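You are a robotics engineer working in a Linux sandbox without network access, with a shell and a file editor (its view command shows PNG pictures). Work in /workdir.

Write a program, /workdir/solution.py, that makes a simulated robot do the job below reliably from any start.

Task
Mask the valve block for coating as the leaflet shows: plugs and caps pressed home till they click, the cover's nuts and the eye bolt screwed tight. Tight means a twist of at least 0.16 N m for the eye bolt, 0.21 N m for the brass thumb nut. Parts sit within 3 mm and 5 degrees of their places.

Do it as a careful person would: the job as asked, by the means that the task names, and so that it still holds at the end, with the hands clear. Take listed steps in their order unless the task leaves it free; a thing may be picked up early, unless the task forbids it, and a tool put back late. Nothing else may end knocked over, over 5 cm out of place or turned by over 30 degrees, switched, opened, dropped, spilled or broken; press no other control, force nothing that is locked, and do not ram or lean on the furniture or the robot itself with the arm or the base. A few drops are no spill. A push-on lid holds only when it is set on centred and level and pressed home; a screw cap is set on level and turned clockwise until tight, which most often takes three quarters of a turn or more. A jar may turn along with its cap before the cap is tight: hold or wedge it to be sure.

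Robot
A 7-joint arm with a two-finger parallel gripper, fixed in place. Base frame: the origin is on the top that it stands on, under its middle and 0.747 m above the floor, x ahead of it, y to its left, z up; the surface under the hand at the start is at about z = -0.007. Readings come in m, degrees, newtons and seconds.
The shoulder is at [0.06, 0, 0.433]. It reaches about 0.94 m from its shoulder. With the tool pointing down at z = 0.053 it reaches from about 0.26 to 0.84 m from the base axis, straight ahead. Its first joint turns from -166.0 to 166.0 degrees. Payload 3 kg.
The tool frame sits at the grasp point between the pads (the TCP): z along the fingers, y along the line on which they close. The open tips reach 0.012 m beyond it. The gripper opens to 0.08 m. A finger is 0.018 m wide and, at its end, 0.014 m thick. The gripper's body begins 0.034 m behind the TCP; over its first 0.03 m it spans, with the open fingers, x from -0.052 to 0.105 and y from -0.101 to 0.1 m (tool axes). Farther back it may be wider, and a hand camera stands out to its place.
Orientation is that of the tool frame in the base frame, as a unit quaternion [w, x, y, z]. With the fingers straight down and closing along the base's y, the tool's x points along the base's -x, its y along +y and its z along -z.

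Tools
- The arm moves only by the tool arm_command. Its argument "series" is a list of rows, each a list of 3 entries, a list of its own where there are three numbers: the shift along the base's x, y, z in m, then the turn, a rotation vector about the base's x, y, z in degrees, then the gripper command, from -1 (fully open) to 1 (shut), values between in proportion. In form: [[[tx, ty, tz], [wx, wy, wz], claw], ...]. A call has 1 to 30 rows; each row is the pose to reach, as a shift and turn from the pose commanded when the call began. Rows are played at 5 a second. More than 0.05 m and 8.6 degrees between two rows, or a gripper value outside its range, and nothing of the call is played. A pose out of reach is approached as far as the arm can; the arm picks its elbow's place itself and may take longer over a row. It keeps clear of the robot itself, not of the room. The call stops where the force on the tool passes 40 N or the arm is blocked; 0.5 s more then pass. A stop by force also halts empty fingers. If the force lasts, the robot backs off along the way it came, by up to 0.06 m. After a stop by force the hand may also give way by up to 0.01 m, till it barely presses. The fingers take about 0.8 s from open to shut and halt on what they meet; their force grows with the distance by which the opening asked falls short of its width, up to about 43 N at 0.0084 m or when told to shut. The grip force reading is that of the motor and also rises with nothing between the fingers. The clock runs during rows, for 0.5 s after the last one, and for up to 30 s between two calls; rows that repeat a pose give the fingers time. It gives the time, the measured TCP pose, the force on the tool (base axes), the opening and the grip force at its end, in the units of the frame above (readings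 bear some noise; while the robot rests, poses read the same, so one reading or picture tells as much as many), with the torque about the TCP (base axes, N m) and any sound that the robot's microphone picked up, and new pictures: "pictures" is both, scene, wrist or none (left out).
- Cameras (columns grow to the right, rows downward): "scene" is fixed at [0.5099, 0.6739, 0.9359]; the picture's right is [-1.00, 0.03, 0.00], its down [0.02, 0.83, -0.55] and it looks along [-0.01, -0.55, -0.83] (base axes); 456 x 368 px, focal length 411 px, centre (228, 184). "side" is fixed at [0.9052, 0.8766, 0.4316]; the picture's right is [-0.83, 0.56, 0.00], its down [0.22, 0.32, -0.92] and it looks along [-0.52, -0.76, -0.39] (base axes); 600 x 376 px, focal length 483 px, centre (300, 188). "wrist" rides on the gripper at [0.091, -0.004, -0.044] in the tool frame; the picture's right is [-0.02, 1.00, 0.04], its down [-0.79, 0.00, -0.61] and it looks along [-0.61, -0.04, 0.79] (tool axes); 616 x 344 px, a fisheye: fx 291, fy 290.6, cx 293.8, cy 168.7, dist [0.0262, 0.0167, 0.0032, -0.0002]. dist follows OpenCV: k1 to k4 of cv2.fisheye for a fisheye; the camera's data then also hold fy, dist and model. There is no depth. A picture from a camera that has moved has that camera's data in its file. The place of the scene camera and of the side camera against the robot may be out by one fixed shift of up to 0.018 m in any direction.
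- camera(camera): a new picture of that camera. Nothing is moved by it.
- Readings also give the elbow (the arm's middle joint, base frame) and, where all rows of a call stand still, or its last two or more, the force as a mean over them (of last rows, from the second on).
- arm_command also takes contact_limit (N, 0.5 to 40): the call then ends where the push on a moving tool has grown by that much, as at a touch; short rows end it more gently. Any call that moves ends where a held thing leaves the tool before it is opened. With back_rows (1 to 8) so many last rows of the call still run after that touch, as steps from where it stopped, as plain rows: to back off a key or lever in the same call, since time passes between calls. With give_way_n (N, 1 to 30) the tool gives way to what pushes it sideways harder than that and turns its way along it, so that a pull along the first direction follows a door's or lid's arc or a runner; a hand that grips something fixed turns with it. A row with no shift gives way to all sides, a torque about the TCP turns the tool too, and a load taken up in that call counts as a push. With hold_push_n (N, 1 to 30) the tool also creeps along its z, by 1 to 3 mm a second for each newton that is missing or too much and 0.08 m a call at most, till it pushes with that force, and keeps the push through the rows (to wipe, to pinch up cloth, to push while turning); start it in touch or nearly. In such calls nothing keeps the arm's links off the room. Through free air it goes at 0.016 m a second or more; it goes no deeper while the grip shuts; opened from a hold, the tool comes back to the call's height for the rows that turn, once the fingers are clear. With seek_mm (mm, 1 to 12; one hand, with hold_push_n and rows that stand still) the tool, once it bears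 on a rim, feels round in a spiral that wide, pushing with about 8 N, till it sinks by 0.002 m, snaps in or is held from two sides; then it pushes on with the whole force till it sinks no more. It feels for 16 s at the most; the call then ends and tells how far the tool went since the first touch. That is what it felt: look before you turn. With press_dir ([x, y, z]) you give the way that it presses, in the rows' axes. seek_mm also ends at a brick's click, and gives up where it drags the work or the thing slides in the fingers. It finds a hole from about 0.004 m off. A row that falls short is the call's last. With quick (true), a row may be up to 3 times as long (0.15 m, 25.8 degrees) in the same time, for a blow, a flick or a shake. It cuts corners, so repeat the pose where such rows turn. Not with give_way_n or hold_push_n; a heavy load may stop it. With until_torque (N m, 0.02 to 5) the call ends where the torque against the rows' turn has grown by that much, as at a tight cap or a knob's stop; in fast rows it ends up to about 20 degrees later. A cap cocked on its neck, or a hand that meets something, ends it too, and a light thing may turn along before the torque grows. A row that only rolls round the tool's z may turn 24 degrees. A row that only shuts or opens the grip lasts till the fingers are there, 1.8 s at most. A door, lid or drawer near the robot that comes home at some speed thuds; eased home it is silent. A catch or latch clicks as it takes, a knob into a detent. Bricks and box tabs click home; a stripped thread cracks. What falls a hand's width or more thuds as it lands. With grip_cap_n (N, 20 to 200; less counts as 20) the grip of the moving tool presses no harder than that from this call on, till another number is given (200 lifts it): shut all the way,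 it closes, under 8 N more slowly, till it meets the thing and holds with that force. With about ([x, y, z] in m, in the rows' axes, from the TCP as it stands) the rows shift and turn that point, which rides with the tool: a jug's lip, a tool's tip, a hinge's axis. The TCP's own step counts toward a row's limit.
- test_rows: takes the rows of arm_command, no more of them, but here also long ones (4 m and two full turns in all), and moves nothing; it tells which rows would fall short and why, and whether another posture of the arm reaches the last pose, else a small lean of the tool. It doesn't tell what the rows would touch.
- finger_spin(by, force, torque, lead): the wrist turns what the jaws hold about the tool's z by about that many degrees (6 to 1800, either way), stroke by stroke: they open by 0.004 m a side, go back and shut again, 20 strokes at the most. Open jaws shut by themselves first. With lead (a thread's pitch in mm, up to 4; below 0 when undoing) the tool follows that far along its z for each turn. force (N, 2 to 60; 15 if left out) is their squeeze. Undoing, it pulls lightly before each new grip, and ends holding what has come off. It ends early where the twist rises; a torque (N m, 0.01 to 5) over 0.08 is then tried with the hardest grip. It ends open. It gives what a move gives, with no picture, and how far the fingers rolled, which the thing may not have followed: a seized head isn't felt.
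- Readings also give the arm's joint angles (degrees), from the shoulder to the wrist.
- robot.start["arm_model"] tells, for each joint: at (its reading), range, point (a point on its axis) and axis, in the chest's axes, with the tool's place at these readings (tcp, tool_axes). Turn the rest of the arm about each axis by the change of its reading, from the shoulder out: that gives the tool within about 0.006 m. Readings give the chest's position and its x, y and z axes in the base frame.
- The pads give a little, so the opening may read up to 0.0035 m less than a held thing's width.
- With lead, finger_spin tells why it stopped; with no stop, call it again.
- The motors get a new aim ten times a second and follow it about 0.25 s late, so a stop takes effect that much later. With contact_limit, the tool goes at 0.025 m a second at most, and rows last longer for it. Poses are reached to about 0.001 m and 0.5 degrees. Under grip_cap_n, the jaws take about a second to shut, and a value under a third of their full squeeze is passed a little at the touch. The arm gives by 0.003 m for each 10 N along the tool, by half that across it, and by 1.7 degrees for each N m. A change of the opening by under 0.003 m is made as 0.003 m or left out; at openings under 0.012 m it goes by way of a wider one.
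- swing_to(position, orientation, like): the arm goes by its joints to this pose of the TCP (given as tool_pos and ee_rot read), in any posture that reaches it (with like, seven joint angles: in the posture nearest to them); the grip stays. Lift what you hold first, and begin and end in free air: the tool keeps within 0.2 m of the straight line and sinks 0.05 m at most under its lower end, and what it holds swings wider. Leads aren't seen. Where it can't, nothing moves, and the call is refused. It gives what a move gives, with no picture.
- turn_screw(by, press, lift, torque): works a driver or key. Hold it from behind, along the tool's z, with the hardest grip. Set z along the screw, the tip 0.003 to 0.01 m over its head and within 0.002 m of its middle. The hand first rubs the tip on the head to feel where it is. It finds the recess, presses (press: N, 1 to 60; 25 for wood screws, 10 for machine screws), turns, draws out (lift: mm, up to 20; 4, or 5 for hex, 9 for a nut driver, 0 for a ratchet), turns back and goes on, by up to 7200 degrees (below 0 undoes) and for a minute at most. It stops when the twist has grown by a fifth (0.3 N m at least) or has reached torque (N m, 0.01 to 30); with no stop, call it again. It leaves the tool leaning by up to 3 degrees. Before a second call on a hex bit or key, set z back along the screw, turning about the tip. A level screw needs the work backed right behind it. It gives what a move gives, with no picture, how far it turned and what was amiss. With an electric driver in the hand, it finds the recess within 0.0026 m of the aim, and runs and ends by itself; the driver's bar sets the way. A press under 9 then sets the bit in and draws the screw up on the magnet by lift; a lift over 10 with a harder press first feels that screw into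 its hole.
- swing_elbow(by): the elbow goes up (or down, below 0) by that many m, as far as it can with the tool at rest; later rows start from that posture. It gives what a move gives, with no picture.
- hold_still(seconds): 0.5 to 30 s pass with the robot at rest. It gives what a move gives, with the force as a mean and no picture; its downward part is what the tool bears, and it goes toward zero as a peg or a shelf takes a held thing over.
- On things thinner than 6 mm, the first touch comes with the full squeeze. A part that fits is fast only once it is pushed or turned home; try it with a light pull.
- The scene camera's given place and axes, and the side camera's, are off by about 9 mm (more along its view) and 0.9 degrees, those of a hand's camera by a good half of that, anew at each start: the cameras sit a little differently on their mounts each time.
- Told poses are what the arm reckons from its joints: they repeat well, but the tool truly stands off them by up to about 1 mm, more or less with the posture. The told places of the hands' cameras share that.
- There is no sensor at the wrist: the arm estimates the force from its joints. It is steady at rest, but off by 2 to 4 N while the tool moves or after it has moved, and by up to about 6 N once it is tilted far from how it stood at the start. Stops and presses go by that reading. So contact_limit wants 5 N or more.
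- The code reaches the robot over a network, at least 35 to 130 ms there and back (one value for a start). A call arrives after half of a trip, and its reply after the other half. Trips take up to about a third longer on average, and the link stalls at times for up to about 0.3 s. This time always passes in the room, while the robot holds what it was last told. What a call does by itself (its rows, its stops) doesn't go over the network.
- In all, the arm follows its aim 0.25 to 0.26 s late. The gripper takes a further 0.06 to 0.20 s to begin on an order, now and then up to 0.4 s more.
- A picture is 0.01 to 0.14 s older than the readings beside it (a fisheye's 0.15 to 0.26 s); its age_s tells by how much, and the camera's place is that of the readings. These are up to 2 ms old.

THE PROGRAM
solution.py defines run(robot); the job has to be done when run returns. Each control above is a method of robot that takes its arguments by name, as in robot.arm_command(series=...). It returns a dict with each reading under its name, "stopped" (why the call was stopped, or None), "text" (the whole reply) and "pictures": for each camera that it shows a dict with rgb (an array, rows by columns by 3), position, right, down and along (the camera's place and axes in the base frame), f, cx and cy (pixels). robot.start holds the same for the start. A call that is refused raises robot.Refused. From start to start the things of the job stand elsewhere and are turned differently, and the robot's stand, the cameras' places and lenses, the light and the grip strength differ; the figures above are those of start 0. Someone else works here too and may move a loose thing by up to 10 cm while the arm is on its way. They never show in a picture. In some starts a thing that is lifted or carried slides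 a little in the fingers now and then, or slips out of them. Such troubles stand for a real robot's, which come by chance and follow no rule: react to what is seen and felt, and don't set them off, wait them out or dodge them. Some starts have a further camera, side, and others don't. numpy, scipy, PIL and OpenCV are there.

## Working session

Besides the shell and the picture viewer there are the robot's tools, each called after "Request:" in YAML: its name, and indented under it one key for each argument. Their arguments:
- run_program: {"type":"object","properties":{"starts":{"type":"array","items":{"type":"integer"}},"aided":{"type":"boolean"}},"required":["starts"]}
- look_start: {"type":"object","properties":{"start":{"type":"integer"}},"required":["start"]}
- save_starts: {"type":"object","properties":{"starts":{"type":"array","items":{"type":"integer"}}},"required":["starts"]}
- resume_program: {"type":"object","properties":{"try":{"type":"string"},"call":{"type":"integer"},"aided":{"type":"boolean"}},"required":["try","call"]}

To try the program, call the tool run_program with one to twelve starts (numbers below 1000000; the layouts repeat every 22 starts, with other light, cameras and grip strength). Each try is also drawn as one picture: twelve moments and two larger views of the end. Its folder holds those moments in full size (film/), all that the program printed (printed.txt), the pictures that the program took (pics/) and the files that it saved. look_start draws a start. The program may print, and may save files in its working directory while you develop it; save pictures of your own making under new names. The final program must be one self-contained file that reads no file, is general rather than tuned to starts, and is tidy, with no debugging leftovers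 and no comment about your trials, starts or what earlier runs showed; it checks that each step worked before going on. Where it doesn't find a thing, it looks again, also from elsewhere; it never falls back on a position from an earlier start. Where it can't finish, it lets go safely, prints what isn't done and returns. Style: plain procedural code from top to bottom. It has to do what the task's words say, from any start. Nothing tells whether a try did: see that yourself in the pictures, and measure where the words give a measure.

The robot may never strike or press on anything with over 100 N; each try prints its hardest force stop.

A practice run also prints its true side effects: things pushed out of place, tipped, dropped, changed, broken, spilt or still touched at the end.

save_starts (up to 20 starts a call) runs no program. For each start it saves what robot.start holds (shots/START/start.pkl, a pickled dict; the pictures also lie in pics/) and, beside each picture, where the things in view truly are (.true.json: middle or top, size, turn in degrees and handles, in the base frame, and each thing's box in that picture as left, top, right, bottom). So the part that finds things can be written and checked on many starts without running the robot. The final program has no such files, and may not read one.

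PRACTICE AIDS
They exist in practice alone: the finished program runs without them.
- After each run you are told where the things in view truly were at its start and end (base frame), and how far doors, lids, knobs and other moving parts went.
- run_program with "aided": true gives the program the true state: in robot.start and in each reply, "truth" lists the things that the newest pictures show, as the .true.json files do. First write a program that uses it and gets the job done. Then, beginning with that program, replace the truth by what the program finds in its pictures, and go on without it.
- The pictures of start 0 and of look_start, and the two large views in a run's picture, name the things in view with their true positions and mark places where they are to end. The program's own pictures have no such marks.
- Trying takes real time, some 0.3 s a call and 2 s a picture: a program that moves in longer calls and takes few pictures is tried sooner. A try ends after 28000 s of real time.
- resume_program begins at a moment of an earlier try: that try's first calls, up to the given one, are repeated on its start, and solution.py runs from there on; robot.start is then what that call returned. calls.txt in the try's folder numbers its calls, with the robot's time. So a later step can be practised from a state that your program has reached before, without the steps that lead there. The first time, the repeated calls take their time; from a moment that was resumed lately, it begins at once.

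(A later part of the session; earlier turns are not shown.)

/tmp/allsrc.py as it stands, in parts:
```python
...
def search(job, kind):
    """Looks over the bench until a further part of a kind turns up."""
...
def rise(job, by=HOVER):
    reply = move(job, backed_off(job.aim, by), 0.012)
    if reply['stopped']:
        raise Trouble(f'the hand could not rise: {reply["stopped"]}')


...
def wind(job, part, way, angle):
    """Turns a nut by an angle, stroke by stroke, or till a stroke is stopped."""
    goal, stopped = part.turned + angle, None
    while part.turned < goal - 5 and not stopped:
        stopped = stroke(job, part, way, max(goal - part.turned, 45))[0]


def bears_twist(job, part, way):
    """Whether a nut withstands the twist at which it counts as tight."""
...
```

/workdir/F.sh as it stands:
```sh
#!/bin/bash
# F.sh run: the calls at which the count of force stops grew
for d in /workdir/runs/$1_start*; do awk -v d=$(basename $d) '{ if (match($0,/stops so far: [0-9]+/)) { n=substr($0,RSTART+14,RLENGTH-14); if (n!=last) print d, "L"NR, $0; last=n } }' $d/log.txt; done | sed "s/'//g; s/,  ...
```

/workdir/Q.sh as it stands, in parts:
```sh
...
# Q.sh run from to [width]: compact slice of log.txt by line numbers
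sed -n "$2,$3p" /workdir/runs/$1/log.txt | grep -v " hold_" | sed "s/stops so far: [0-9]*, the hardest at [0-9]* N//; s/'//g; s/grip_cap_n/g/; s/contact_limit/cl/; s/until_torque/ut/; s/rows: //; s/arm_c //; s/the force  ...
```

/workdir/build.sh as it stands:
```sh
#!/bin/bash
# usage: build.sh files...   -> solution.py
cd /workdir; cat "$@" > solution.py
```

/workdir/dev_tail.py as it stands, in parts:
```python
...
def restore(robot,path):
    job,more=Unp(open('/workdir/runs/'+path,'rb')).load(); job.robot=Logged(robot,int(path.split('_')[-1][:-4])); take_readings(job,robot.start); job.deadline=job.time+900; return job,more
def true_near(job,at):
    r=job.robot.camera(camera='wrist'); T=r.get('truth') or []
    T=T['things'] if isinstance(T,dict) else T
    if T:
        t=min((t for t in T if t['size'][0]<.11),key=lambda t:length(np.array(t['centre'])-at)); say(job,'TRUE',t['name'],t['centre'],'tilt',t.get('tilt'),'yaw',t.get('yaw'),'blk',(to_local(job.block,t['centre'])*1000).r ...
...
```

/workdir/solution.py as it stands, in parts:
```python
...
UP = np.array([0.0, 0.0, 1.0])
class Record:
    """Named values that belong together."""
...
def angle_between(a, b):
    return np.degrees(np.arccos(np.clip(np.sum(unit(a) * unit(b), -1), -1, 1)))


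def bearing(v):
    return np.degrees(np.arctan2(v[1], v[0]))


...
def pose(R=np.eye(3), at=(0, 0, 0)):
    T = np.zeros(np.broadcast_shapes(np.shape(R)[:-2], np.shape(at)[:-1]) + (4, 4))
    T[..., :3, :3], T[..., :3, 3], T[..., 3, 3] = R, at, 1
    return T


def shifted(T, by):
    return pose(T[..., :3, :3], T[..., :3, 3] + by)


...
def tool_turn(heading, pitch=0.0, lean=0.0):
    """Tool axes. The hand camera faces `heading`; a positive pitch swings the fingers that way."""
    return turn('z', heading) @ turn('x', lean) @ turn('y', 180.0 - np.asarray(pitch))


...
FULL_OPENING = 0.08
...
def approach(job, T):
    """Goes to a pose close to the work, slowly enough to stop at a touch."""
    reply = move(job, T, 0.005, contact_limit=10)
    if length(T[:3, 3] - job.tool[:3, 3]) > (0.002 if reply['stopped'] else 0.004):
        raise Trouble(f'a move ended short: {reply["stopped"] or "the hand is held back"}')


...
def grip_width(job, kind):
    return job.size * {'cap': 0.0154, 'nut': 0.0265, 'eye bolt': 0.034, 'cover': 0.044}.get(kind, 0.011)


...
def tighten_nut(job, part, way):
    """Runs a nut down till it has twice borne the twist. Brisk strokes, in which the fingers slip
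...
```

```bash
cd /workdir; cp good/final_d.py solution.py; ./F.sh 064; echo; grep -n "finge\|bears_twist\|# stroke\|=====.*\(nut\|eye\)" runs/064_start250/log.txt | sed "s/'//g; s/, / /g; s/stops so far.* N //; s/{by.*}//" | cut -c1-260
```

```text
064_start246 L57 89 127.1 arm_c {contact_limit: 20 rows: (16 [0.0 0.0 -15.0] 0.0 1.0)} [0.3477 0.1892 0.0671] F [2.2 -0.4 -0.5] M 0.1 o 0.0 0.1 heard: snap (the readings are from after the s
064_start246 L270 291 467.5 arm_c {contact_limit: 20 rows: (16 [0.0 0.0 -15.0] 0.0 1.0)} [0.3442 0.1398 0.0675] F [0.1 -0.4 0.2] M 0.02 o 0.0007 0.2 heard: snap (the readings are from after 
064_start246 L327 345 558.4 arm_c {contact_limit: 20 rows: (16 [0.0 0.0 -15.0] 0.0 1.0)} [0.3733 0.2173 0.067] F [0.9 1.3 3.0] M -0.02 o 0.0002 0.3 heard: snap (the readings are from after t
064_start250 L913 1000 1599.7 arm_c {until_torque: 0.63 rows: (6 [0.0 0.0 -0.4] 120.0 1.0)} [0.303 0.3205 0.062] F [-1.0 0.6 -2.5] M -0.05 o 0.025 42.3 (the readings are from after the stop)

483:   # TROUBLE in cap_slide the cap is not to be seen between the fingers
721:   # ===== nut 809 1247.0 11:02
799:890 1378.8 finge  [0.2884 0.2557 0.0627] F [-1.6 -1.1 -2.8] M 0.06 o 0.0386 0.1 fingers rolled: 35.0 strokes: 1
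800:   # bears_twist 2172 False
807:897 1399.4 finge  [0.2887 0.2549 0.0622] F [-0.3 -0.4 -0.6] M 0.03 o 0.0386 0.0 fingers rolled: 0.0 strokes: 2 stopped: the twist at the wrist rose to the torque asked for
808:   # bears_twist 2292 True
814:903 1418.6 finge  [0.2882 0.2535 0.0624] F [1.5 -1.5 -1.5] M 0.09 o 0.0391 0.1 fingers rolled: 0.0 strokes: 2 stopped: the twist at the wrist rose to the torque asked for
815:   # bears_twist 2412 True
826:   # ===== nut 913 1432.7 11:04
893:983 1551.2 finge  [0.3035 0.3203 0.062] F [-0.6 -0.8 0.0] M -0.01 o 0.0386 0.1 fingers rolled: 35.0 strokes: 1
894:   # bears_twist 2172 False
901:990 1572.0 finge  [0.3036 0.321 0.0626] F [0.4 -0.3 -0.9] M -0.05 o 0.0384 0.2 fingers rolled: 0.0 strokes: 2 stopped: the twist at the wrist rose to the torque asked for
902:   # bears_twist 2292 True
908:996 1591.1 finge  [0.3038 0.3192 0.0622] F [0.7 -0.7 -1.1] M 0.01 o 0.0384 0.0 fingers rolled: 0.0 strokes: 2 stopped: the twist at the wrist rose to the torque asked for
909:   # bears_twist 2412 True
915:   # stroke 2532 sweep 298 stop (0.025 0.025)
922:   # ===== eye bolt 1006 1607.5 11:07
1076:   # stroke 2283 sweep 298 stop (0.0069 0.0071)
1081:   # stroke 2283 sweep 298 stop (0.0067 0.0073)
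1086:   # stroke 2288 sweep 298 stop (0.0069 0.009)
```

```bash
cd /workdir && sed -n 885,921p runs/064_start250/log.txt | sed "s/'//g; s/, / /g; s/stops so far: [0-9]* the hardest at [0-9]* N//" | cut -c1-290; sed -n '815,834p;920,950p' runs/063_start250/calls.txt | awk '{printf "%s:%s:%s ", $1,$2,substr($4,1,3)}'; echo; cat m11.py | head -30
```

```text
975 1536.6 arm_c {until_torque: 0.63 rows: (9 [0.0 0.0 -0.7] 203.9 1.0)} [0.3034 0.3199 0.0613] F [-0.7 1.1 -2.0] M -0.03 o 0.0246 42.1
976 1537.8 arm_c {grip_cap_n: 200 rows: (2 [0 0 0] 0.0 0.14)} [0.3034 0.3199 0.0612] F [-1.0 0.9 -3.1] M 0.01 o 0.0347 0.1
977 1538.6 arm_c {rows: (1 [0.0 0.0 0.7] 0.1 0.14)} [0.3032 0.32 0.0626] F [0.2 0.1 -1.6] M -0.01 o 0.0347 0.1
978 1540.9 arm_c {rows: (9 [0.0 0.0 -0.0] 205.3 0.14)} [0.3037 0.3202 0.0622] F [1.1 0.5 -2.0] M 0.01 o 0.0347 0.0
979 1542.1 arm_c {grip_cap_n: 200 rows: (2 [0 0 0] 0.0 1.0)} [0.3038 0.3199 0.062] F [2.4 -0.9 -2.5] M 0.07 o 0.0248 42.1
980 1543.8 arm_c {until_torque: 0.63 rows: (6 [0.0 0.0 -0.4] 120.0 1.0)} [0.3033 0.3195 0.0616] F [-1.0 -2.7 -1.3] M -0.08 o 0.0248 42.3
981 1545.0 arm_c {grip_cap_n: 200 rows: (2 [0 0 0] 0.0 0.14)} [0.3042 0.3201 0.0615] F [2.0 1.1 -1.3] M -0.11 o 0.0347 0.1
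982 1545.7 arm_c {rows: (1 [0.0 0.0 0.4] 0.2 0.14)} [0.3041 0.3201 0.0615] F [2.0 1.1 -1.4] M -0.11 o 0.0347 0.0
983 1551.2 finge {by: 35 force: 60 torque: 0.21 lead: 1.25} [0.3035 0.3203 0.062] F [-0.6 -0.8 0.0] M -0.01 o 0.0386 0.1 fingers rolled: 35.0 strokes: 1
   # bears_twist 2172 False
984 1552.5 arm_c {rows: (1 [0.7 -0.1 0.2] 0.3 0.14)} [0.3043 0.3197 0.062] F [1.3 0.3 -1.6] M -0.02 o 0.0347 0.0
985 1554.6 arm_c {rows: (8 [0.0 0.0 -0.0] 162.7 0.14)} [0.3039 0.3198 0.0619] F [-0.4 1.2 -0.7] M -0.14 o 0.0347 0.1
986 1555.8 arm_c {grip_cap_n: 200 rows: (2 [0 0 0] 0.0 1.0)} [0.3039 0.3201 0.062] F [1.2 -1.0 -1.3] M -0.08 o 0.0252 41.7
987 1557.5 arm_c {until_torque: 0.63 rows: (6 [0.0 0.0 -0.4] 120.0 1.0)} [0.3033 0.3196 0.0615] F [-0.3 -1.8 -2.1] M -0.08 o 0.0248 42.1
988 1558.7 arm_c {grip_cap_n: 200 rows: (2 [0 0 0] 0.0 0.14)} [0.3043 0.3203 0.0613] F [0.4 0.8 -2.8] M -0.06 o 0.0347 0.0
989 1559.4 arm_c {rows: (1 [0.0 0.0 0.4] 0.1 0.14)} [0.3042 0.3204 0.0625] F [-0.3 -0.3 -1.5] M -0.17 o 0.0347 0.1
990 1572.0 finge {by: 35 force: 60 torque: 0.21 lead: 1.25} [0.3036 0.321 0.0626] F [0.4 -0.3 -0.9] M -0.05 o 0.0384 0.2 fingers rolled: 0.0 strokes: 2 stopped: the twist at the wrist rose to the torque asked for
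   # bears_twist 2292 True
991 1573.2 arm_c {rows: (1 [0.6 -0.8 -0.4] 0.2 0.14)} [0.304 0.3202 0.0627] F [1.7 -1.8 -0.8] M -0.01 o 0.0344 0.0
992 1574.4 arm_c {grip_cap_n: 200 rows: (2 [0 0 0] 0.0 1.0)} [0.3035 0.3204 0.0624] F [-4.4 1.0 1.6] M 0.05 o 0.0246 42.0
993 1576.9 arm_c {until_torque: 0.63 rows: (6 [0.0 0.0 -0.4] 120.0 1.0)} [0.3044 0.3186 0.0621] F [1.5 -0.7 -2.2] M 0.1 o 0.0246 41.8
994 1578.1 arm_c {grip_cap_n: 200 rows: (2 [0 0 0] 0.0 0.14)} [0.3046 0.32 0.062] F [0.0 0.2 -0.7] M -0.04 o 0.0347 0.1
995 1578.8 arm_c {rows: (1 [0.0 0.0 0.4] 0.2 0.14)} [0.3046 0.32 0.062] F [0.6 2.3 -0.6] M -0.09 o 0.0347 0.2
996 1591.1 finge {by: 35 force: 60 torque: 0.21 lead: 1.25} [0.3038 0.3192 0.0622] F [0.7 -0.7 -1.1] M 0.01 o 0.0384 0.0 fingers rolled: 0.0 strokes: 2 stopped: the twist at the wrist rose to the torque asked for
   # bears_twist 2412 True
997 1592.4 arm_c {rows: (1 [0.4 1.0 0.0] 0.1 0.14)} [0.3047 0.3199 0.0621] F [0.0 0.4 -0.4] M -0.01 o 0.0344 0.0
998 1595.1 arm_c {rows: (11 [0.0 0.0 -0.0] 232.1 0.14)} [0.3042 0.3201 0.062] F [-0.3 0.7 -4.3] M -0.01 o 0.0344 0.1
999 1596.3 arm_c {grip_cap_n: 200 rows: (2 [0 0 0] 0.0 1.0)} [0.3043 0.32 0.0621] F [2.1 1.7 -3.8] M 0.1 o 0.025 41.5
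1000 1599.7 arm_c {until_torque: 0.63 rows: (6 [0.0 0.0 -0.4] 120.0 1.0)} [0.303 0.3205 0.062] F [-1.0 0.6 -2.5] M -0.05 o 0.025 42.3  stopped in row 6: the force on the tool passed its limit at 40 N (the readings are from after the stop); the commanded pose is now the measured one
1001 1601.3 arm_c {grip_cap_n: 200 rows: (2 [0 0 0] 0.0 0.14)} [0.3029 0.3204 0.0619] F [1.5 0.2 -2.4] M -0.05 o 0.0349 0.0 
   # stroke 2532 sweep 298 stop (0.025 0.025)
1002 1603.4 arm_c {rows: (4 [0.0 0.0 40.0] 0.0 0.14)} [0.3037 0.321 0.1027] F [0.5 0.4 -2.9] M -0.12 o 0.0349 0.0 
1003 1604.2 arm_c {rows: (1 [0.0 0.0 2.0] 0.0 0.14)} [0.3035 0.3206 0.104] F [0.9 -1.6 -3.1] M -0.08 o 0.0349 0.1 
1004 1606.5 swing {q: [40 22 5 129 -18 47 -21] dq: 0 err: 0.9} [0.4121 0.3201 0.1761] F [-1.3 1.6 -2.0] M 0.0 o 0.0349 0.0 
1005 1607.5 hold_ {seconds: 0.5} [0.4118 0.3203 0.176] F [-1.3 1.6 -2.0] M 0.0 o 0.0349 0.2 
   # block_by_holes 3 [-0.81 -0.82] 0.38
   # checkpoint 1006
815:1284.7:arm 816:1286.0:arm 817:1287.0:fin 818:1287.7:arm 819:1288.8:arm 820:1291.4:arm 821:1293.0:arm 822:1293.7:arm 823:1294.7:fin 824:1296.0:arm 825:1298.5:arm 826:1299.7:arm 827:1301.8:arm 828:1303.2:arm 829:1303.9:arm 830:1306.2:fin 831:1307.0:arm 832:1308.5:arm 833:1309.6:arm 834:1311.6:swi 920:1444.8:arm 921:1446.0:arm 922:1446.7:arm 923:1449.7:arm 924:1450.8:arm 925:1452.6:arm 926:1453.7:arm 927:1454.5:arm 928:1460.2:fin 929:1461.5:arm 930:1463.6:arm 931:1464.8:arm 932:1466.7:arm 933:1468.6:arm 934:1469.4:arm 935:1483.4:fin 936:1484.7:arm 937:1486.6:arm 938:1488.0:arm 939:1490.5:arm 940:1492.7:arm 941:1494.0:arm 942:1506.5:fin 943:1507.8:arm 944:1509.0:arm 945:1512.1:arm 946:1513.5:arm 947:1514.8:arm 948:1515.6:arm 949:1518.2:swi 950:1519.3:hol 

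def run(robot):
    job=new_job(robot); survey(job); job.deadline=900
    for kind,at in (('nut',(.128,-.107)),('cap',(.1,-.12)),('green',(.135,-.1))):
      try:
        p=find_part(job,kind); real=p.T,p.at; found=None
        for yaw in (-45,135,0,90,-90,180):
            p.T=resting_pose(job,kind,*at,yaw,tilt_of(real[0]),job.bench); p.at=middle_of(job,kind,p.T)
            w=way_to_shift(job,p); G=w and inverse(p.T)@w.T
            p.T,p.at=real
            take=w and first(from_overhead(job,p,[p.T@pose(turn('z',s))@G for s in range(0,360 if kind=='nut' else 1,20)],w.opening))
            if take: break
        if not take: print(kind,'no setup'); continue
        pick(job,p,take); travel(job,w.above,w.q); sink(job,w.T,7); let_go(job)
        say(job,'laid',kind); free_the_hand(job)
        inspect(job,p); print(kind,'lies at',p.at)
        w=way_to_shift(job,p)
        if not w: print(kind,'no way'); continue
        pick(job,p,w); lay_down(job); inspect(job,p); print(kind,'now at',p.at)
      except Trouble as e:
        print(kind,'TROUBLE',e); free_the_hand(job)
```

```bash
cd /workdir && awk '$1>=721 && $1<=833 {printf "%s:%s%.1f ", $1,substr($4,1,1),$2-t} {t=$2}' runs/063_start250/calls.txt; echo; cat > m12.py <<'EOF'

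def run(robot):
    job,_=restore(robot,'064_start250/ck_809.pkl'); job.robot.n=721
    print(robot.start['text'] if 'text' in robot.start else robot.start.keys())
    opening=grip_width(job,'nut')+.009
    job.claw=float(1-2*opening/FULL_OPENING)
    job.aim=pose(tool_turn(bearing(job.tool[:,0])+180,0),job.tool[:3,3])
    if angle_between(job.aim[:3,0],job.tool[:3,0])>90: job.aim=pose(tool_turn(bearing(job.tool[:,0]),0),job.tool[:3,3])
    way=Record(T=shifted(job.aim,-UP*.04),opening=opening,rolled=0,room={1:np.inf,-1:np.inf},sweep=298)
    part=Record(kind='nut',seat=1,turned=0,T=pose())
    approach(job,way.T)
    try: print(tighten_nut(job,part,way))
    except Trouble as e: print(e)
EOF
./build.sh src/*.py dev_tail.py m12.py
```

```text
721:c0.0 722:a2.2 723:a1.1 724:a2.2 725:a1.1 726:a0.8 727:a2.7 728:a1.2 729:a2.5 730:a1.2 731:a0.7 732:a2.6 733:a1.1 734:a2.6 735:a1.1 736:a0.8 737:a2.5 738:a1.2 739:a2.5 740:a1.4 741:a0.8 742:a2.5 743:a1.4 744:a2.5 745:a1.2 746:a0.7 747:a2.6 748:a1.3 749:a2.6 750:a1.5 751:a0.8 752:a2.6 753:a1.2 754:a2.5 755:a1.2 756:a0.7 757:a2.6 758:a1.1 759:a2.6 760:a1.1 761:a0.8 762:a2.5 763:a1.4 764:a2.5 765:a1.6 766:a0.8 767:a2.5 768:a1.2 769:a2.3 770:a1.2 771:a0.7 772:a2.6 773:a1.3 774:a1.8 775:a1.6 776:a0.7 777:f5.8 778:a1.3 779:a2.1 780:a1.3 781:a1.8 782:a1.6 783:a0.7 784:f13.0 785:a1.3 786:a1.9 787:a1.4 788:a2.6 789:a2.0 790:a0.8 791:f1.5 792:a1.2 793:a1.4 794:a0.7 795:a0.7 796:a1.2 797:f7.3 798:a1.3 799:a1.4 800:a2.5 801:a1.6 802:a0.7 803:f1.0 804:a0.8 805:a2.5 806:a1.4 807:a2.1 808:a1.2 809:a1.3 810:f1.6 811:a0.7 812:a1.9 813:a1.2 814:a2.5 815:a0.7 816:a1.3 817:f1.0 818:a0.7 819:a1.1 820:a2.6 821:a1.6 822:a0.7 823:f1.0 824:a1.3 825:a2.5 826:a1.2 827:a2.1 828:a1.4 829:a0.7 830:f2.3 831:a0.8 832:a1.5 833:a1.1 
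```

Request:
resume_program:
  try: "063_start250"
  call: 720
  aided: true

```text
start 250: the program ran to its end; ended at 1254 s after 62 calls; force stops 0; side effects: the hand isn't clear of mk nut2; picture: runs/065_start250/film.png
truly, at the start (base frame, m): flange cover middle [0.03, 0.369, -0.002], turned -22.0 degrees; red masking plug middle [0.644, 0.083, 0.004], turned -4.0 degrees; red masking plug middle [0.58, -0.013, 0.004], turned 91.0 degrees; blue masking plug middle [0.735, 0.094, 0.0], turned -77.0 degrees; blue masking plug middle [0.795, 0.098, 0.0], turned -79.0 degrees; blue masking plug middle [0.776, 0.195, 0.0], turned 136.0 degrees; green masking plug middle [0.49, 0.082, -0.001], turned -58.0 degrees; green masking plug middle [0.356, 0.374, -0.001], turned -34.0 degrees; yellow stud cap middle [0.267, 0.133, -0.001], turned -128.0 degrees; yellow stud cap middle [0.421, 0.043, -0.001], turned 69.0 degrees; yellow stud cap middle [0.159, 0.201, -0.001], turned 153.0 degrees; yellow stud cap middle [0.263, 0.022, -0.001], turned 165.0 degrees; brass thumb nut middle [0.389, 0.014, 0.0], turned 143.0 degrees; brass thumb nut middle [0.421, 0.156, 0.0], turned -178.0 degrees; eye bolt middle [0.778, 0.039, -0.001], turned -64.0 degrees; plug holder middle [0.646, 0.169, 0.002], turned -15.0 degrees
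truly, at the end (base frame, m): flange cover middle [0.295, 0.289, 0.039], turned -15.0 degrees; red masking plug middle [0.488, 0.236, 0.034], turned 86.0 degrees; red masking plug middle [0.427, 0.253, 0.034], turned -53.0 degrees; blue masking plug middle [0.397, 0.261, 0.034], turned 78.0 degrees; blue masking plug middle [0.437, 0.288, 0.034], turned 4.0 degrees; blue masking plug middle [0.448, 0.209, 0.034], turned 86.0 degrees; green masking plug middle [0.417, 0.217, 0.034], turned -4.0 degrees; green masking plug middle [0.457, 0.244, 0.034], turned 64.0 degrees; yellow stud cap middle [0.407, 0.298, 0.041], turned -151.0 degrees; yellow stud cap middle [0.386, 0.223, 0.041], turned -18.0 degrees; yellow stud cap middle [0.478, 0.199, 0.042], turned -33.0 degrees; yellow stud cap middle [0.498, 0.274, 0.041], turned 131.0 degrees; brass thumb nut middle [0.389, 0.014, 0.0], turned 143.0 degrees; brass thumb nut middle [0.286, 0.256, 0.054], turned 4.0 degrees; eye bolt middle [0.778, 0.039, -0.001], turned -64.0 degrees; valve block middle [0.384, 0.264, 0.024], turned -15.0 degrees
time_s: 1117.8
tool_pos: [0.2887, 0.2565, 0.1031]
ee_rot: [-0.001, 0.866, -0.499, -0.001]
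wrist_force: [0.6, 1.5, -0.2]
mean force: [0.66, 1.42, -0.15]
wrist_torque: [-0.06, 0.0, 0.14]
opening: 0.034
gripper_force: 0.0
joint angles: [47.9, 21.2, 0.5, 161.5, 1.1, -2.7, -72.9]
elbow: [0.1881, 0.142, 0.6979]
chest position: [-0.0002, 0.0001, 0.433]
chest axes: [[1.0, 0.0, 0.0], [0.0, 1.0, 0.0], [0.0, 0.0, 1.0]]
True
```

```bash
cd /workdir && cat > solution.py <<'EOF'
def run(robot):
    print(robot.start['text'])
    r=robot.camera(camera='wrist')
    T=r.get('truth') or []
    T=T['things'] if isinstance(T,dict) else T
    print([(t['name'],t['centre']) for t in T if 'nut' in t['name'] or 'block' in t['name']])
EOF
tail -22 runs/065_start250/log.txt | sed "s/'//g; s/, / /g; s/stops so far: [0-9]* the hardest at [0-9]* N//" | cut -c1-200
```

```text
766 1205.8 finge {by: 35 force: 60 torque: 0.21 lead: 1.25} [0.289 0.256 0.0625] F [2.8 -0.6 -1.7] M -0.02 o 0.0389 0.1 fingers rolled: 35.0 strokes: 1
   # bears_twist 2172 False
767 1207.0 arm_c {rows: (1 [-0.3 0.5 0.6] 0.2 0.14)} [0.2884 0.2569 0.0634] F [1.1 -0.7 -3.0] M 0.03 o 0.0338 0.0
768 1209.2 arm_c {rows: (8 [0.0 0.0 -0.0] 179.6 0.14)} [0.2877 0.2569 0.063] F [-0.6 1.1 -0.9] M -0.13 o 0.0338 0.0
769 1210.5 arm_c {grip_cap_n: 200 rows: (2 [0 0 0] 0.0 1.0)} [0.2885 0.2558 0.0629] F [2.1 -1.7 -2.0] M -0.02 o 0.025 41.8
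770 1212.3 arm_c {until_torque: 0.63 rows: (6 [0.0 0.0 -0.4] 120.0 1.0)} [0.2881 0.2566 0.0625] F [0.8 -2.6 3.1] M 0.11 o 0.0252 41.4
771 1213.4 arm_c {grip_cap_n: 200 rows: (2 [0 0 0] 0.0 0.14)} [0.2881 0.2566 0.0626] F [-0.9 -0.9 -0.4] M -0.07 o 0.034 0.1
772 1226.1 finge {by: 35 force: 60 torque: 0.21 lead: 1.25} [0.2875 0.2549 0.0623] F [0.5 -0.3 -1.5] M 0.05 o 0.0391 0.0 fingers rolled: 1.0 strokes: 2 stopped: the twist at the wrist rose to the torq
   # bears_twist 2292 True
773 1227.3 arm_c {rows: (1 [1.2 1.6 0.8] 0.2 0.14)} [0.2884 0.2569 0.0634] F [0.6 -0.9 -0.5] M 0.01 o 0.034 0.0
774 1228.7 arm_c {grip_cap_n: 200 rows: (2 [0 0 0] 0.0 1.0)} [0.2874 0.2564 0.0631] F [-3.8 -5.1 10.9] M -0.09 o 0.025 41.8
775 1230.2 arm_c {until_torque: 0.63 rows: (6 [0.0 0.0 -0.4] 120.0 1.0)} [0.2902 0.2569 0.0631] F [1.0 -0.2 2.2] M -0.04 o 0.0246 42.1 stopped in row 3: the torque grew by the amount asked; the comman
776 1231.3 arm_c {grip_cap_n: 200 rows: (2 [0 0 0] 0.0 0.14)} [0.2903 0.257 0.0631] F [0.0 0.3 -2.4] M -0.02 o 0.0347 0.1
   # stroke 2340 sweep 298 stop (0.025 0.0246)
777 1232.1 arm_c {rows: (1 [-1.5 -0.4 -0.0] 0.3 0.14)} [0.2885 0.2567 0.0628] F [1.6 -0.7 -2.4] M -0.07 o 0.0347 0.0
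778 1245.0 finge {by: 35 force: 60 torque: 0.21 lead: 1.25} [0.2889 0.2565 0.0626] F [0.0 -0.7 -0.9] M 0.06 o 0.0384 0.1 fingers rolled: 0.0 strokes: 2 stopped: the twist at the wrist rose to the torq
   # bears_twist 2340 True
779 1246.2 arm_c {rows: (1 [-0.2 0.0 0.5] 0.2 0.14)} [0.2889 0.2565 0.0626] F [-0.1 -0.7 -0.9] M 0.06 o 0.0344 0.1
780 1248.4 arm_c {rows: (8 [0.0 0.0 -0.0] 178.1 0.14)} [0.2885 0.2565 0.0631] F [0.9 1.0 -2.5] M 0.06 o 0.0344 0.1
781 1249.5 arm_c {grip_cap_n: 200 rows: (2 [0 0 0] 0.0 1.0)} [0.2884 0.2562 0.063] F [-0.7 -4.4 5.5] M 0.18 o 0.0246 42.0
782 1252.1 arm_c {until_torque: 0.63 rows: (6 [0.0 0.0 -0.4] 120.0 1.0)} [0.2862 0.2551 0.0622] F [-4.0 -2.8 -1.0] M 0.21 o 0.0246 42.1
783 1253.6 arm_c {grip_cap_n: 200 rows: (2 [0 0 0] 0.0 0.14)} [0.2863 0.2552 0.062] F [-0.1 -0.9 -2.1] M 0.09 o 0.0344 0.1
```

Request:
resume_program:
  try: "063_start250"
  call: 791
  aided: true

```text
start 250: the program ran to its end; ended at 1259 s after 1 calls; force stops 0; side effects: the hand isn't clear of mk nut2; picture: runs/066_start250/film.png
truly, at the start (base frame, m): flange cover middle [0.03, 0.369, -0.002], turned -22.0 degrees; red masking plug middle [0.644, 0.083, 0.004], turned -4.0 degrees; red masking plug middle [0.58, -0.013, 0.004], turned 91.0 degrees; blue masking plug middle [0.735, 0.094, 0.0], turned -77.0 degrees; blue masking plug middle [0.795, 0.098, 0.0], turned -79.0 degrees; blue masking plug middle [0.776, 0.195, 0.0], turned 136.0 degrees; green masking plug middle [0.49, 0.082, -0.001], turned -58.0 degrees; green masking plug middle [0.356, 0.374, -0.001], turned -34.0 degrees; yellow stud cap middle [0.267, 0.133, -0.001], turned -128.0 degrees; yellow stud cap middle [0.421, 0.043, -0.001], turned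 69.0 degrees; yellow stud cap middle [0.159, 0.201, -0.001], turned 153.0 degrees; yellow stud cap middle [0.263, 0.022, -0.001], turned 165.0 degrees; brass thumb nut middle [0.389, 0.014, 0.0], turned 143.0 degrees; brass thumb nut middle [0.421, 0.156, 0.0], turned -178.0 degrees; eye bolt middle [0.778, 0.039, -0.001], turned -64.0 degrees; plug holder middle [0.646, 0.169, 0.002], turned -15.0 degrees
truly, at the end (base frame, m): flange cover middle [0.296, 0.286, 0.039], turned -14.0 degrees; red masking plug middle [0.49, 0.236, 0.034], turned 87.0 degrees; red masking plug middle [0.429, 0.252, 0.034], turned -52.0 degrees; blue masking plug middle [0.398, 0.26, 0.034], turned 79.0 degrees; blue masking plug middle [0.438, 0.288, 0.034], turned 5.0 degrees; blue masking plug middle [0.45, 0.208, 0.034], turned 87.0 degrees; green masking plug middle [0.42, 0.216, 0.034], turned -3.0 degrees; green masking plug middle [0.459, 0.244, 0.034], turned 65.0 degrees; yellow stud cap middle [0.408, 0.297, 0.041], turned -150.0 degrees; yellow stud cap middle [0.389, 0.222, 0.041], turned -17.0 degrees; yellow stud cap middle [0.48, 0.198, 0.042], turned -32.0 degrees; yellow stud cap middle [0.5, 0.274, 0.041], turned 132.0 degrees; brass thumb nut middle [0.389, 0.014, 0.0], turned 143.0 degrees; brass thumb nut middle [0.288, 0.254, 0.054], turned -12.0 degrees; eye bolt middle [0.778, 0.039, -0.001], turned -64.0 degrees; valve block middle [0.386, 0.263, 0.024], turned -14.0 degrees
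time_s: 1259.0
tool_pos: [0.2869, 0.2558, 0.0611]
ee_rot: [0.0, 0.878, -0.479, 0.0]
wrist_force: [-0.9, -0.7, 1.2]
mean force: [-0.74, -0.75, 0.49]
wrist_torque: [0.02, -0.23, -0.09]
opening: 0.0397
gripper_force: 0.0
joint angles: [49.8, 31.4, -5.0, 157.6, -16.4, -9.3, -60.9]
elbow: [0.2171, 0.175, 0.6599]
chest position: [-0.0002, 0.0001, 0.433]
chest axes: [[1.0, 0.0, 0.0], [0.0, 1.0, 0.0], [0.0, 0.0, 1.0]]
fingers rolled: 1.0
strokes: 2
stopped: the twist at the wrist rose to the torque asked for
[('brass thumb nut', [0.389, 0.014, 0.0]), ('brass thumb nut', [0.288, 0.254, 0.054]), ('valve block', [0.386, 0.263, 0.024])]
```

```bash
cd /workdir; grep "^79[01] " runs/063_start250/calls.txt;  awk '$1>=926 && $1<=1031 && ($4=="arm_command"||$4=="finger_spin") {printf "%s:%s%.1f ", $1,substr($4,1,1),$2-t} {t=$2}' runs/063_start250/calls.txt; echo; echo "finger_spin durations per run"; for d in runs/05[2379]_start* runs/06[0134]_start*; do awk -v d=$(basename $d) '$4=="finger_spin" {s=s sprintf("%.0f ",$2-t); if ($2-t<4.5) short=1} {t=$2} END {if (short) print d, s}' $d/calls.txt; done | cut -c1-200; ls -d runs/05[2379]_start* runs/06[0134]_start* | wc -l
```

```text
790 1244.3 s arm_command
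791 1245.8 s finger_spin
926:a1.1 927:a0.8 928:f5.7 929:a1.3 930:a2.1 931:a1.2 932:a1.9 933:a1.9 934:a0.8 935:f14.0 936:a1.3 937:a1.9 938:a1.4 939:a2.5 940:a2.2 941:a1.3 942:f12.5 943:a1.3 944:a1.2 945:a3.1 946:a1.4 947:a1.3 948:a0.8 987:a1.0 990:a2.3 991:a1.2 992:a4.9 993:a1.5 994:a2.2 995:a1.3 996:a1.2 997:a0.7 998:a1.2 999:a1.0 1000:a1.2 1001:a2.5 1002:a0.8 1003:f12.7 1004:a1.0 1005:a1.2 1006:a0.7 1007:a2.0 1008:a0.7 1009:f0.9 1010:a0.9 1011:a1.7 1012:a1.1 1013:a1.0 1014:a1.3 1015:f1.0 1016:a1.1 1017:a1.2 1018:a2.7 1019:a1.0 1020:a1.5 1021:f7.4 1022:a0.7 1023:a2.9 1024:a1.2 1025:a1.8 1026:a1.3 1027:a0.8 1028:f2.3 1029:a1.3 1030:a1.3 1031:a1.2 
finger_spin durations per run
057_start210 13 12 6 1 13 12 
063_start238 2 13 2 12 13 13 
063_start250 6 13 2 7 1 2 1 1 2 6 14 12 13 1 1 7 2 2 3 13 1 2 2 1 1 2 1 1 1 2 13 1 2 1 2 2 1 15 1 4 2 1 2 2 1 2 2 1 1 11 13 1 13 2 2 2 1 2 1 2 
73
```

```bash
cd /workdir && python3 - <<'EOF'
s=open('m12.py').read()
s=s.replace("    print(robot.start['text'] if 'text' in robot.start else robot.start.keys())\n","")
s=s[:s.index("    try: print")]+'''    try:
        wind(job,part,way,5.7*360)
        for _ in range(18):
            wind(job,part,way,120)
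            bears_twist(job,part,way)
            true_near(job,way.T[:3,3])
    except Trouble as e: print(e)
    rise(job)
'''
open('m13.py','w').write(s)
EOF
./build.sh src/*.py dev_tail.py m13.py
```

```text
(no output)
```

Request:
resume_program:
  try: "063_start250"
  call: 720
  aided: true

```text
start 250: the program ran to its end; ended at 1344 s after 106 calls; force stops 8, the hardest at 42 N; side effects: none; picture: runs/067_start250/film.png
truly, at the start (base frame, m): flange cover middle [0.03, 0.369, -0.002], turned -22.0 degrees; red masking plug middle [0.644, 0.083, 0.004], turned -4.0 degrees; red masking plug middle [0.58, -0.013, 0.004], turned 91.0 degrees; blue masking plug middle [0.735, 0.094, 0.0], turned -77.0 degrees; blue masking plug middle [0.795, 0.098, 0.0], turned -79.0 degrees; blue masking plug middle [0.776, 0.195, 0.0], turned 136.0 degrees; green masking plug middle [0.49, 0.082, -0.001], turned -58.0 degrees; green masking plug middle [0.356, 0.374, -0.001], turned -34.0 degrees; yellow stud cap middle [0.267, 0.133, -0.001], turned -128.0 degrees; yellow stud cap middle [0.421, 0.043, -0.001], turned 69.0 degrees; yellow stud cap middle [0.159, 0.201, -0.001], turned 153.0 degrees; yellow stud cap middle [0.263, 0.022, -0.001], turned 165.0 degrees; brass thumb nut middle [0.389, 0.014, 0.0], turned 143.0 degrees; brass thumb nut middle [0.421, 0.156, 0.0], turned -178.0 degrees; eye bolt middle [0.778, 0.039, -0.001], turned -64.0 degrees; plug holder middle [0.646, 0.169, 0.002], turned -15.0 degrees
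truly, at the end (base frame, m): flange cover middle [0.339, 0.278, 0.039], turned -11.0 degrees; red masking plug middle [0.535, 0.238, 0.034], turned 90.0 degrees; red masking plug middle [0.473, 0.251, 0.034], turned -49.0 degrees; blue masking plug middle [0.442, 0.257, 0.034], turned 82.0 degrees; blue masking plug middle [0.48, 0.287, 0.034], turned 8.0 degrees; blue masking plug middle [0.497, 0.208, 0.034], turned 90.0 degrees; green masking plug middle [0.466, 0.214, 0.034], turned 0.0 degrees; green masking plug middle [0.504, 0.245, 0.034], turned 68.0 degrees; yellow stud cap middle [0.45, 0.295, 0.041], turned -147.0 degrees; yellow stud cap middle [0.435, 0.219, 0.041], turned -14.0 degrees; yellow stud cap middle [0.527, 0.201, 0.042], turned -28.0 degrees; yellow stud cap middle [0.542, 0.277, 0.041], turned 135.0 degrees; brass thumb nut middle [0.389, 0.014, 0.0], turned 143.0 degrees; brass thumb nut middle [0.332, 0.245, 0.054], turned -19.0 degrees; eye bolt middle [0.778, 0.039, -0.001], turned -64.0 degrees; valve block middle [0.429, 0.259, 0.024], turned -11.0 degrees
the fingers get no hold to turn the nut
```

```bash
cd /workdir && d=$(ls -d runs/*_start250 | tail -1); echo $d; tail -n +42 $d/log.txt | grep "finge\|TRUE\|stopped\|TROUB" | sed "s/'//g; s/, / /g; s/stops so far: \([0-9]*\) the hardest at \([0-9]*\) N/S\1:\2/; s/{by.*}//; s/{until[^}]*}//; s/stopped: the twist at the wrist rose to the torque asked for/TQ/; s/brass thumb nut//; s/the commanded.*//" | cut -c1-220
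```

```text
runs/067_start250
766 1205.8 finge  [0.289 0.256 0.0625] F [2.8 -0.6 -1.7] M -0.02 o 0.0389 0.1 fingers rolled: 35.0 strokes: 1
   # TRUE  [0.289 0.255 0.054] tilt 0 yaw 152.0 blk [-92.4 -34.3  25.9]
773 1225.9 finge  [0.2878 0.2554 0.0624] F [2.4 -0.8 -2.4] M 0.05 o 0.0384 0.0 fingers rolled: 1.0 strokes: 2 TQ
   # TRUE  [0.288 0.254 0.054] tilt 0 yaw 51.0 blk [-93.2 -35.5  25.9]
779 1244.7 finge  [0.2879 0.2558 0.0629] F [-0.7 0.0 0.1] M -0.1 o 0.0389 0.0 fingers rolled: 0.0 strokes: 2 TQ
   # TRUE  [0.287 0.256 0.053] tilt 0 yaw 43.0 blk [-94.6 -33.8  24.9]
786 1266.8 finge  [0.2865 0.255 0.0633] F [-0.1 -0.4 -1.0] M 0.07 o 0.0384 0.1 fingers rolled: 1.0 strokes: 2 TQ
   # TRUE  [0.287 0.254 0.054] tilt 0 yaw 0.0 blk [-94.1 -35.7  25.9]
792 1275.1 arm_c {grip_cap_n: 200 rows: (2 [0 0 0] 0.0 0.14)} [0.2875 0.2548 0.0624] F [1.0 1.6 -1.5] M 0.11 o 0.0351 0.0 S1:40 stopped in row 1: the force on the tool passed its limit at 40 N (the readings are from afte
794 1284.0 finge  [0.2867 0.2539 0.062] F [-4.3 -9.4 19.3] M 0.03 o 0.025 42.0 S2:40 stopped: the force on the tool passed its limit at 40 N (the readings are from after the stop); 
   # TRUE  [0.286 0.255 0.053] tilt 0 yaw -23.0 blk [-95.3 -35.   24.9]
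798 1287.0 arm_c  [0.2868 0.2552 0.062] F [0.5 0.2 -1.1] M -0.1 o 0.025 42.4 S3:40 stopped in row 1: the force on the tool passed its limit at 40 N (the readings are from after the stop); 
801 1301.2 finge  [0.2861 0.253 0.0617] F [-0.3 -0.4 -0.6] M 0.01 o 0.0389 0.0 S3:40 fingers rolled: 1.0 strokes: 2 TQ
   # TRUE  [0.287 0.252 0.054] tilt 0 yaw -21.0 blk [-93.6 -37.7  25.9]
804 1303.3 arm_c {grip_cap_n: 200 rows: (2 [0 0 0] 0.0 1.0)} [0.2861 0.2547 0.0622] F [-0.6 -1.6 -1.6] M -0.25 o 0.0248 42.2 S4:42 stopped in row 1: the force on the tool passed its limit at 42 N (the readings are from a
805 1304.6 arm_c  [0.2855 0.2535 0.0621] F [-1.2 -4.6 8.2] M -0.11 o 0.0246 42.2 S5:42 stopped in row 2: the force on the tool passed its limit at 40 N (the readings are from after the stop); 
808 1319.7 finge  [0.2847 0.2536 0.0608] F [0.6 0.1 -1.3] M 0.06 o 0.0386 0.0 S5:42 fingers rolled: 1.0 strokes: 2 TQ
   # TRUE  [0.287 0.248 0.054] tilt 0 yaw -19.0 blk [-92.6 -41.5  25.9]
812 1322.5 arm_c  [0.2861 0.2541 0.0621] F [-0.2 -1.1 -7.2] M -0.01 o 0.0244 42.2 S6:42 stopped in row 1: the force on the tool passed its limit at 40 N (the readings are from after the stop); 
813 1324.1 arm_c {grip_cap_n: 200 rows: (2 [0 0 0] 0.0 0.14)} [0.2861 0.2536 0.062] F [0.2 1.1 -2.0] M 0.04 o 0.0344 0.1 S7:42 stopped in row 1: the force on the tool passed its limit at 40 N (the readings are from after
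815 1328.8 finge  [0.2862 0.2544 0.0622] F [0.3 0.4 -1.3] M 0.05 o 0.0384 0.0 S8:42 stopped: the force on the tool passed its limit at 40 N (the readings are from after the stop); 
   # TRUE  [0.29 0.246 0.053] tilt 0 yaw -18.0 blk [-89.2 -42.7  24.9]
819 1333.1 arm_c  [0.2908 0.2585 0.0644] F [-1.5 1.0 -1.1] M 0.01 o 0.0 32.4 S8:42 stopped in row 4: the held thing left the tool; 
822 1337.5 finge  [0.2904 0.2574 0.0632] F [-0.5 0.9 -1.2] M 0.03 o 0.0 31.8 S8:42 fingers rolled: 0.0 strokes: 0 stopped: the jaws are shut and hold nothing
   # TRUE  [0.283 0.235 0.054] tilt 0 yaw -18.0 blk [-93.1 -55.1  25.9]
   # TROUBLE in stroke the fingers get no hold to turn the nut
```

```bash
cd /workdir; cat runs/04[4-9]_*/log.txt runs/05[0-2]_*/log.txt runs/06[04]_*/log.txt 2>/dev/null | grep "bears_twist\|=====" | awk '/=====/ {if (s!="") print s; s=""; next} {s=s substr($4,1,1)} END {print s}' | sort | uniq -c | sort -rn; echo "rolled at 1st / 2nd proof"; cat runs/04[4-9]_*/log.txt runs/05[0-2]_*/log.txt runs/06[04]_*/log.txt | grep "finge.*torque asked\|=====" | awk '/=====/ {if (s!="") print s; s=""; next} {match($0,/rolled: [-0-9.]+/); s=s " " substr($0,RSTART+8,RLENGTH-10)}' | sort | uniq -c | sort -rn | awk '{printf "%s×(%s,%s) ",$1,$2,$3}'; echo; grep -n "TimeUp\|deadline" src/*.py | cut -c1-190; grep -n "class Trouble" -A8 src/a_head.py
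```

```text
     53 TT
     29 FTT
     15 FFTT
      7 FFFTT
      5 TFT
      1 TFFT
      1 FFTFT
      1 FFFTFT
      1 
rolled at 1st / 2nd proof
22×(1,1) 14×(0,1) 10×(1,0) 9×(1,2) 9×(0,0) 6×(2,1) 4×(2,2) 3×(24,1) 3×(2,0) 3×(19,1) 2×(2,19) 2×(15,1) 2×(15,0) 2×(12,1) 2×(10,1) 2×(10,0) 2×(0,2) 2×(0,10) 1×(24,12) 1×(24,0) 1×(22,2) 1×(19,2) 1×(19,15) 1×(19,10) 1×(19,0) 1×(18,0) 1×(10,19) 1×(1,8) 1×(1,22) 1×(1,16) 1×(1,15) 
src/a_head.py:30:class TimeUp(Exception):
src/e_moves.py:12:    if job.time > job.deadline:
src/e_moves.py:13:        raise TimeUp('the time is up')
src/j_survey.py:7:                 held=None, in_hand=None, clicked=False, nudged=False, deadline=4200, chance=np.random.default_rng(0))
src/o_main.py:93:    except (Trouble, TimeUp) as trouble:
src/o_main.py:95:    job.deadline = np.inf
26:class Trouble(Exception):
27-    """A step did not work out; the text tells what was seen or felt."""
28-
29-
30-class TimeUp(Exception):
31-    """The job has taken so long that further tries are pointless."""
32-
33-
34-# ---------------------------------------------------------------- geometry
```

```bash
cd /workdir && cat > t53.py <<'EOF'
import glob,re
rows=[]
for f in sorted(glob.glob('runs/04[4-9]_*/log.txt')+glob.glob('runs/05[0-2]_*/log.txt')+glob.glob('runs/06[04]_*/log.txt')):
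    parts=open(f).read().split('=====')
    out=[]
    for p in parts:
        if not p.startswith(' nut') or 'bears' not in p: continue
        s='';t=0;last=''
        for l in p.split('\n'):
            m=re.match(r'(\d+) ([\d.]+) ',l)
            if m:
                dt=float(m[2])-t;t=float(m[2])
                if 'until_torque' in l: last='s'+('!' if 'stopped' in l else '')+f'{dt:.1f}'
                if 'finge' in l[:20]:
                    s+=f" {last} {'T' if 'torque asked' in l else 'X' if 'stopped' in l else 'F'}{re.search(r'rolled: ([-0-9]+)',l)[1]}/{dt:.0f}s"
        out.append(s+' '+last)
    seqs=[''.join(re.findall('[TFX]',o)) for o in out]
    if any(re.search('TF|X',q) for q in seqs): print(f[5:17],' || '.join(out))
    rows.append((f[5:17],seqs))
print(' '.join(f"{r[9:]}:{'/'.join(s)}" for r,s in rows if s))
EOF
python3 t53.py
```

```text
044_start120  s1.9 F35/6s s1.8 F35/6s s1.8 X1/8s s1.9 T1/13s s2.2 X9/8s s2.6 T1/12s s2.3
046_start114  s1.8 T19/14s s1.8 X10/11s s2.6 T1/13s s2.2 ||  s2.2 T0/13s s3.0 T1/12s s2.2
046_start120  s1.8 F35/6s s1.8 F35/6s s1.7 T12/14s s2.2 T1/13s s2.6 ||  s1.8 F35/6s s1.8 F35/6s s1.8 T0/13s s2.6 F35/6s s2.1 T10/13s s2.6
047_start150  s1.9 T1/13s s2.7 X10/9s s2.2 X1/4s s2.3 T1/13s s1.8 ||  s1.9 T1/13s s2.2 T1/13s s2.2
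050_start159  s2.6 T2/13s s2.5 X0/7s s3.0 T1/12s s2.2 ||  s2.4 T1/13s s2.6 T2/12s s2.8
051_start165  s2.1 T0/12s s1.8 X0/7s s2.2 T2/13s s!2.6 ||  s2.6 T1/13s s2.6 T2/13s s2.9
051_start172  s2.2 T1/13s s2.6 T1/13s s2.6 ||  s2.2 T1/12s s2.2 F35/6s s1.8 T0/13s s1.8
052_start183  s2.6 T0/12s s3.0 F35/6s s2.6 T0/12s s1.8 ||  s2.6 T10/13s s2.1 T1/12s s1.7
110:FFTT/FFTT 116:FTT/FTT 118:FTT/FTT 119:FTT/FTT 120:FFXTXT 121:TT/TT 112:TT/TT 113:TT/TT 114:TXT/TT 120:FFTT/FFTFT 133:FTT/FFTT 139:TT/TT 144:FTT/TT 146:TT/TT 147:FFTT/FFTT 149:FTT/FTT 150:TXXT/TT 151:TT/TT 153:FFFTT/FFFTT 154:FFTT/FFTT 156:TT 157:TT/TT 159:TXT/TT 160:TT/FTT 162:FTT/FTT 163:TT/TT 164:FFTT/FFTT 170:TT/TT 174:TT/TT 156:TT/TT 160:TT/FTT 162:FTT/FTT 165:TXT/TT 167:FFTT/FFFTT 168:TT/TT 169:FFTT/FFTT 171:FTT/FTT 172:TT/TFT 173:TT/TT 175:FFFTT/FFFTT 177:FTT/FTT 178:TT/TT 179:TT/TT 180:TT/TT 181:TT/TT 182:FTT/FTT 183:TFT/TT 184:FTT/FTT 185:FTT/FTT 186:FFTT/FFTT 187:TT/TT 188:FTT/TT 189:FFFTT/FFFTT 214:TT/TT 224:TT/TT 246:TT/TT 250:FTT/FTT
```

```bash
cd /workdir && grep -h "finge.*stopped" runs/04[4-9]_*/log.txt runs/05[0-2]_*/log.txt | grep -v "torque asked" | sed "s/'//g; s/, / /g; s/{by.*}//" | cut -c1-260; echo; echo "eye bolt: stopped strokes per bolt"; cat runs/04[7-9]_*/log.txt runs/05[0-2]_*/log.txt runs/06[04]_*/log.txt | grep "=====\|until_torque': 0.32.*stopped" | awk '/=====/ {if (s!="") print s; s=""; next} {s=s (/torque grew/ ? "T" : /its limit/ ? "X" : "o")}' | sort | uniq -c | sort -rn | tr '\n' ' '; sed -n 1,10p src/j_survey.py
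```

```text
818 1323.9 finge  [0.3996 0.4476 0.0651] F [-0.4 -1.2 1.6] M 0.05 o 0.0249 26.8 stops so far: 2 the hardest at 40 N stopped: the force on the tool passed its limit at 40 N (the readings are from after the stop); the commanded pose is now the measured one finge
831 1362.4 finge  [0.3991 0.447 0.0652] F [1.5 0.6 -0.2] M 0.13 o 0.0249 26.8 stops so far: 4 the hardest at 40 N stopped: the force on the tool passed its limit at 40 N (the readings are from after the stop); the commanded pose is now the measured one fingers
970 1601.4 finge  [0.2441 0.263 0.0681] F [-3.7 -0.9 1.2] M 0.21 o 0.0252 32.8 stops so far: 7 the hardest at 45 N stopped: the force on the tool passed its limit at 40 N (the readings are from after the stop); the commanded pose is now the measured one finger
797 1303.0 finge  [0.3193 0.2013 0.0654] F [-2.3 -0.1 8.1] M 0.03 o 0.025 32.0 stops so far: 1 the hardest at 40 N stopped: the force on the tool passed its limit at 40 N (the readings are from after the stop); the commanded pose is now the measured one finger
804 1316.9 finge  [0.3178 0.2024 0.0655] F [0.4 -0.8 0.9] M 0.01 o 0.0391 0.1 stops so far: 3 the hardest at 40 N stopped: the force on the tool passed its limit at 40 N (the readings are from after the stop); the commanded pose is now the measured one fingers
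919 1474.3 finge  [0.3251 0.0744 0.0662] F [-1.5 1.2 -1.3] M -0.08 o 0.025 35.4 stops so far: 3 the hardest at 52 N stopped: the force on the tool passed its limit at 40 N (the readings are from after the stop); the commanded pose is now the measured one finge
883 1408.4 finge  [0.333 0.2175 0.0667] F [-1.5 1.7 -0.5] M 0.06 o 0.0244 42.9 stops so far: 2 the hardest at 40 N stopped: the force on the tool passed its limit at 40 N (the readings are from after the stop); the commanded pose is now the measured one finger

eye bolt: stopped strokes per bolt
     18 T      17 TT       4 TTT       1 TTTTT       1 TTTT # ---------------------------------------------------------------- getting to know the bench

def new_job(robot):
    start = robot.start
    job = Record(robot=robot, limits=np.array(start['arm_model']['range'], float), claw=-1.0,
                 hues=dict(HUES), seats=list_seats(), filled=set(), failed_postures=[],
                 held=None, in_hand=None, clicked=False, nudged=False, deadline=4200, chance=np.random.default_rng(0))
    take_readings(job, start)
    job.aim, job.goal = job.tool, job.q
    job.mount = inverse(job.tool) @ make_view(start['pictures']['wrist']).told
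```

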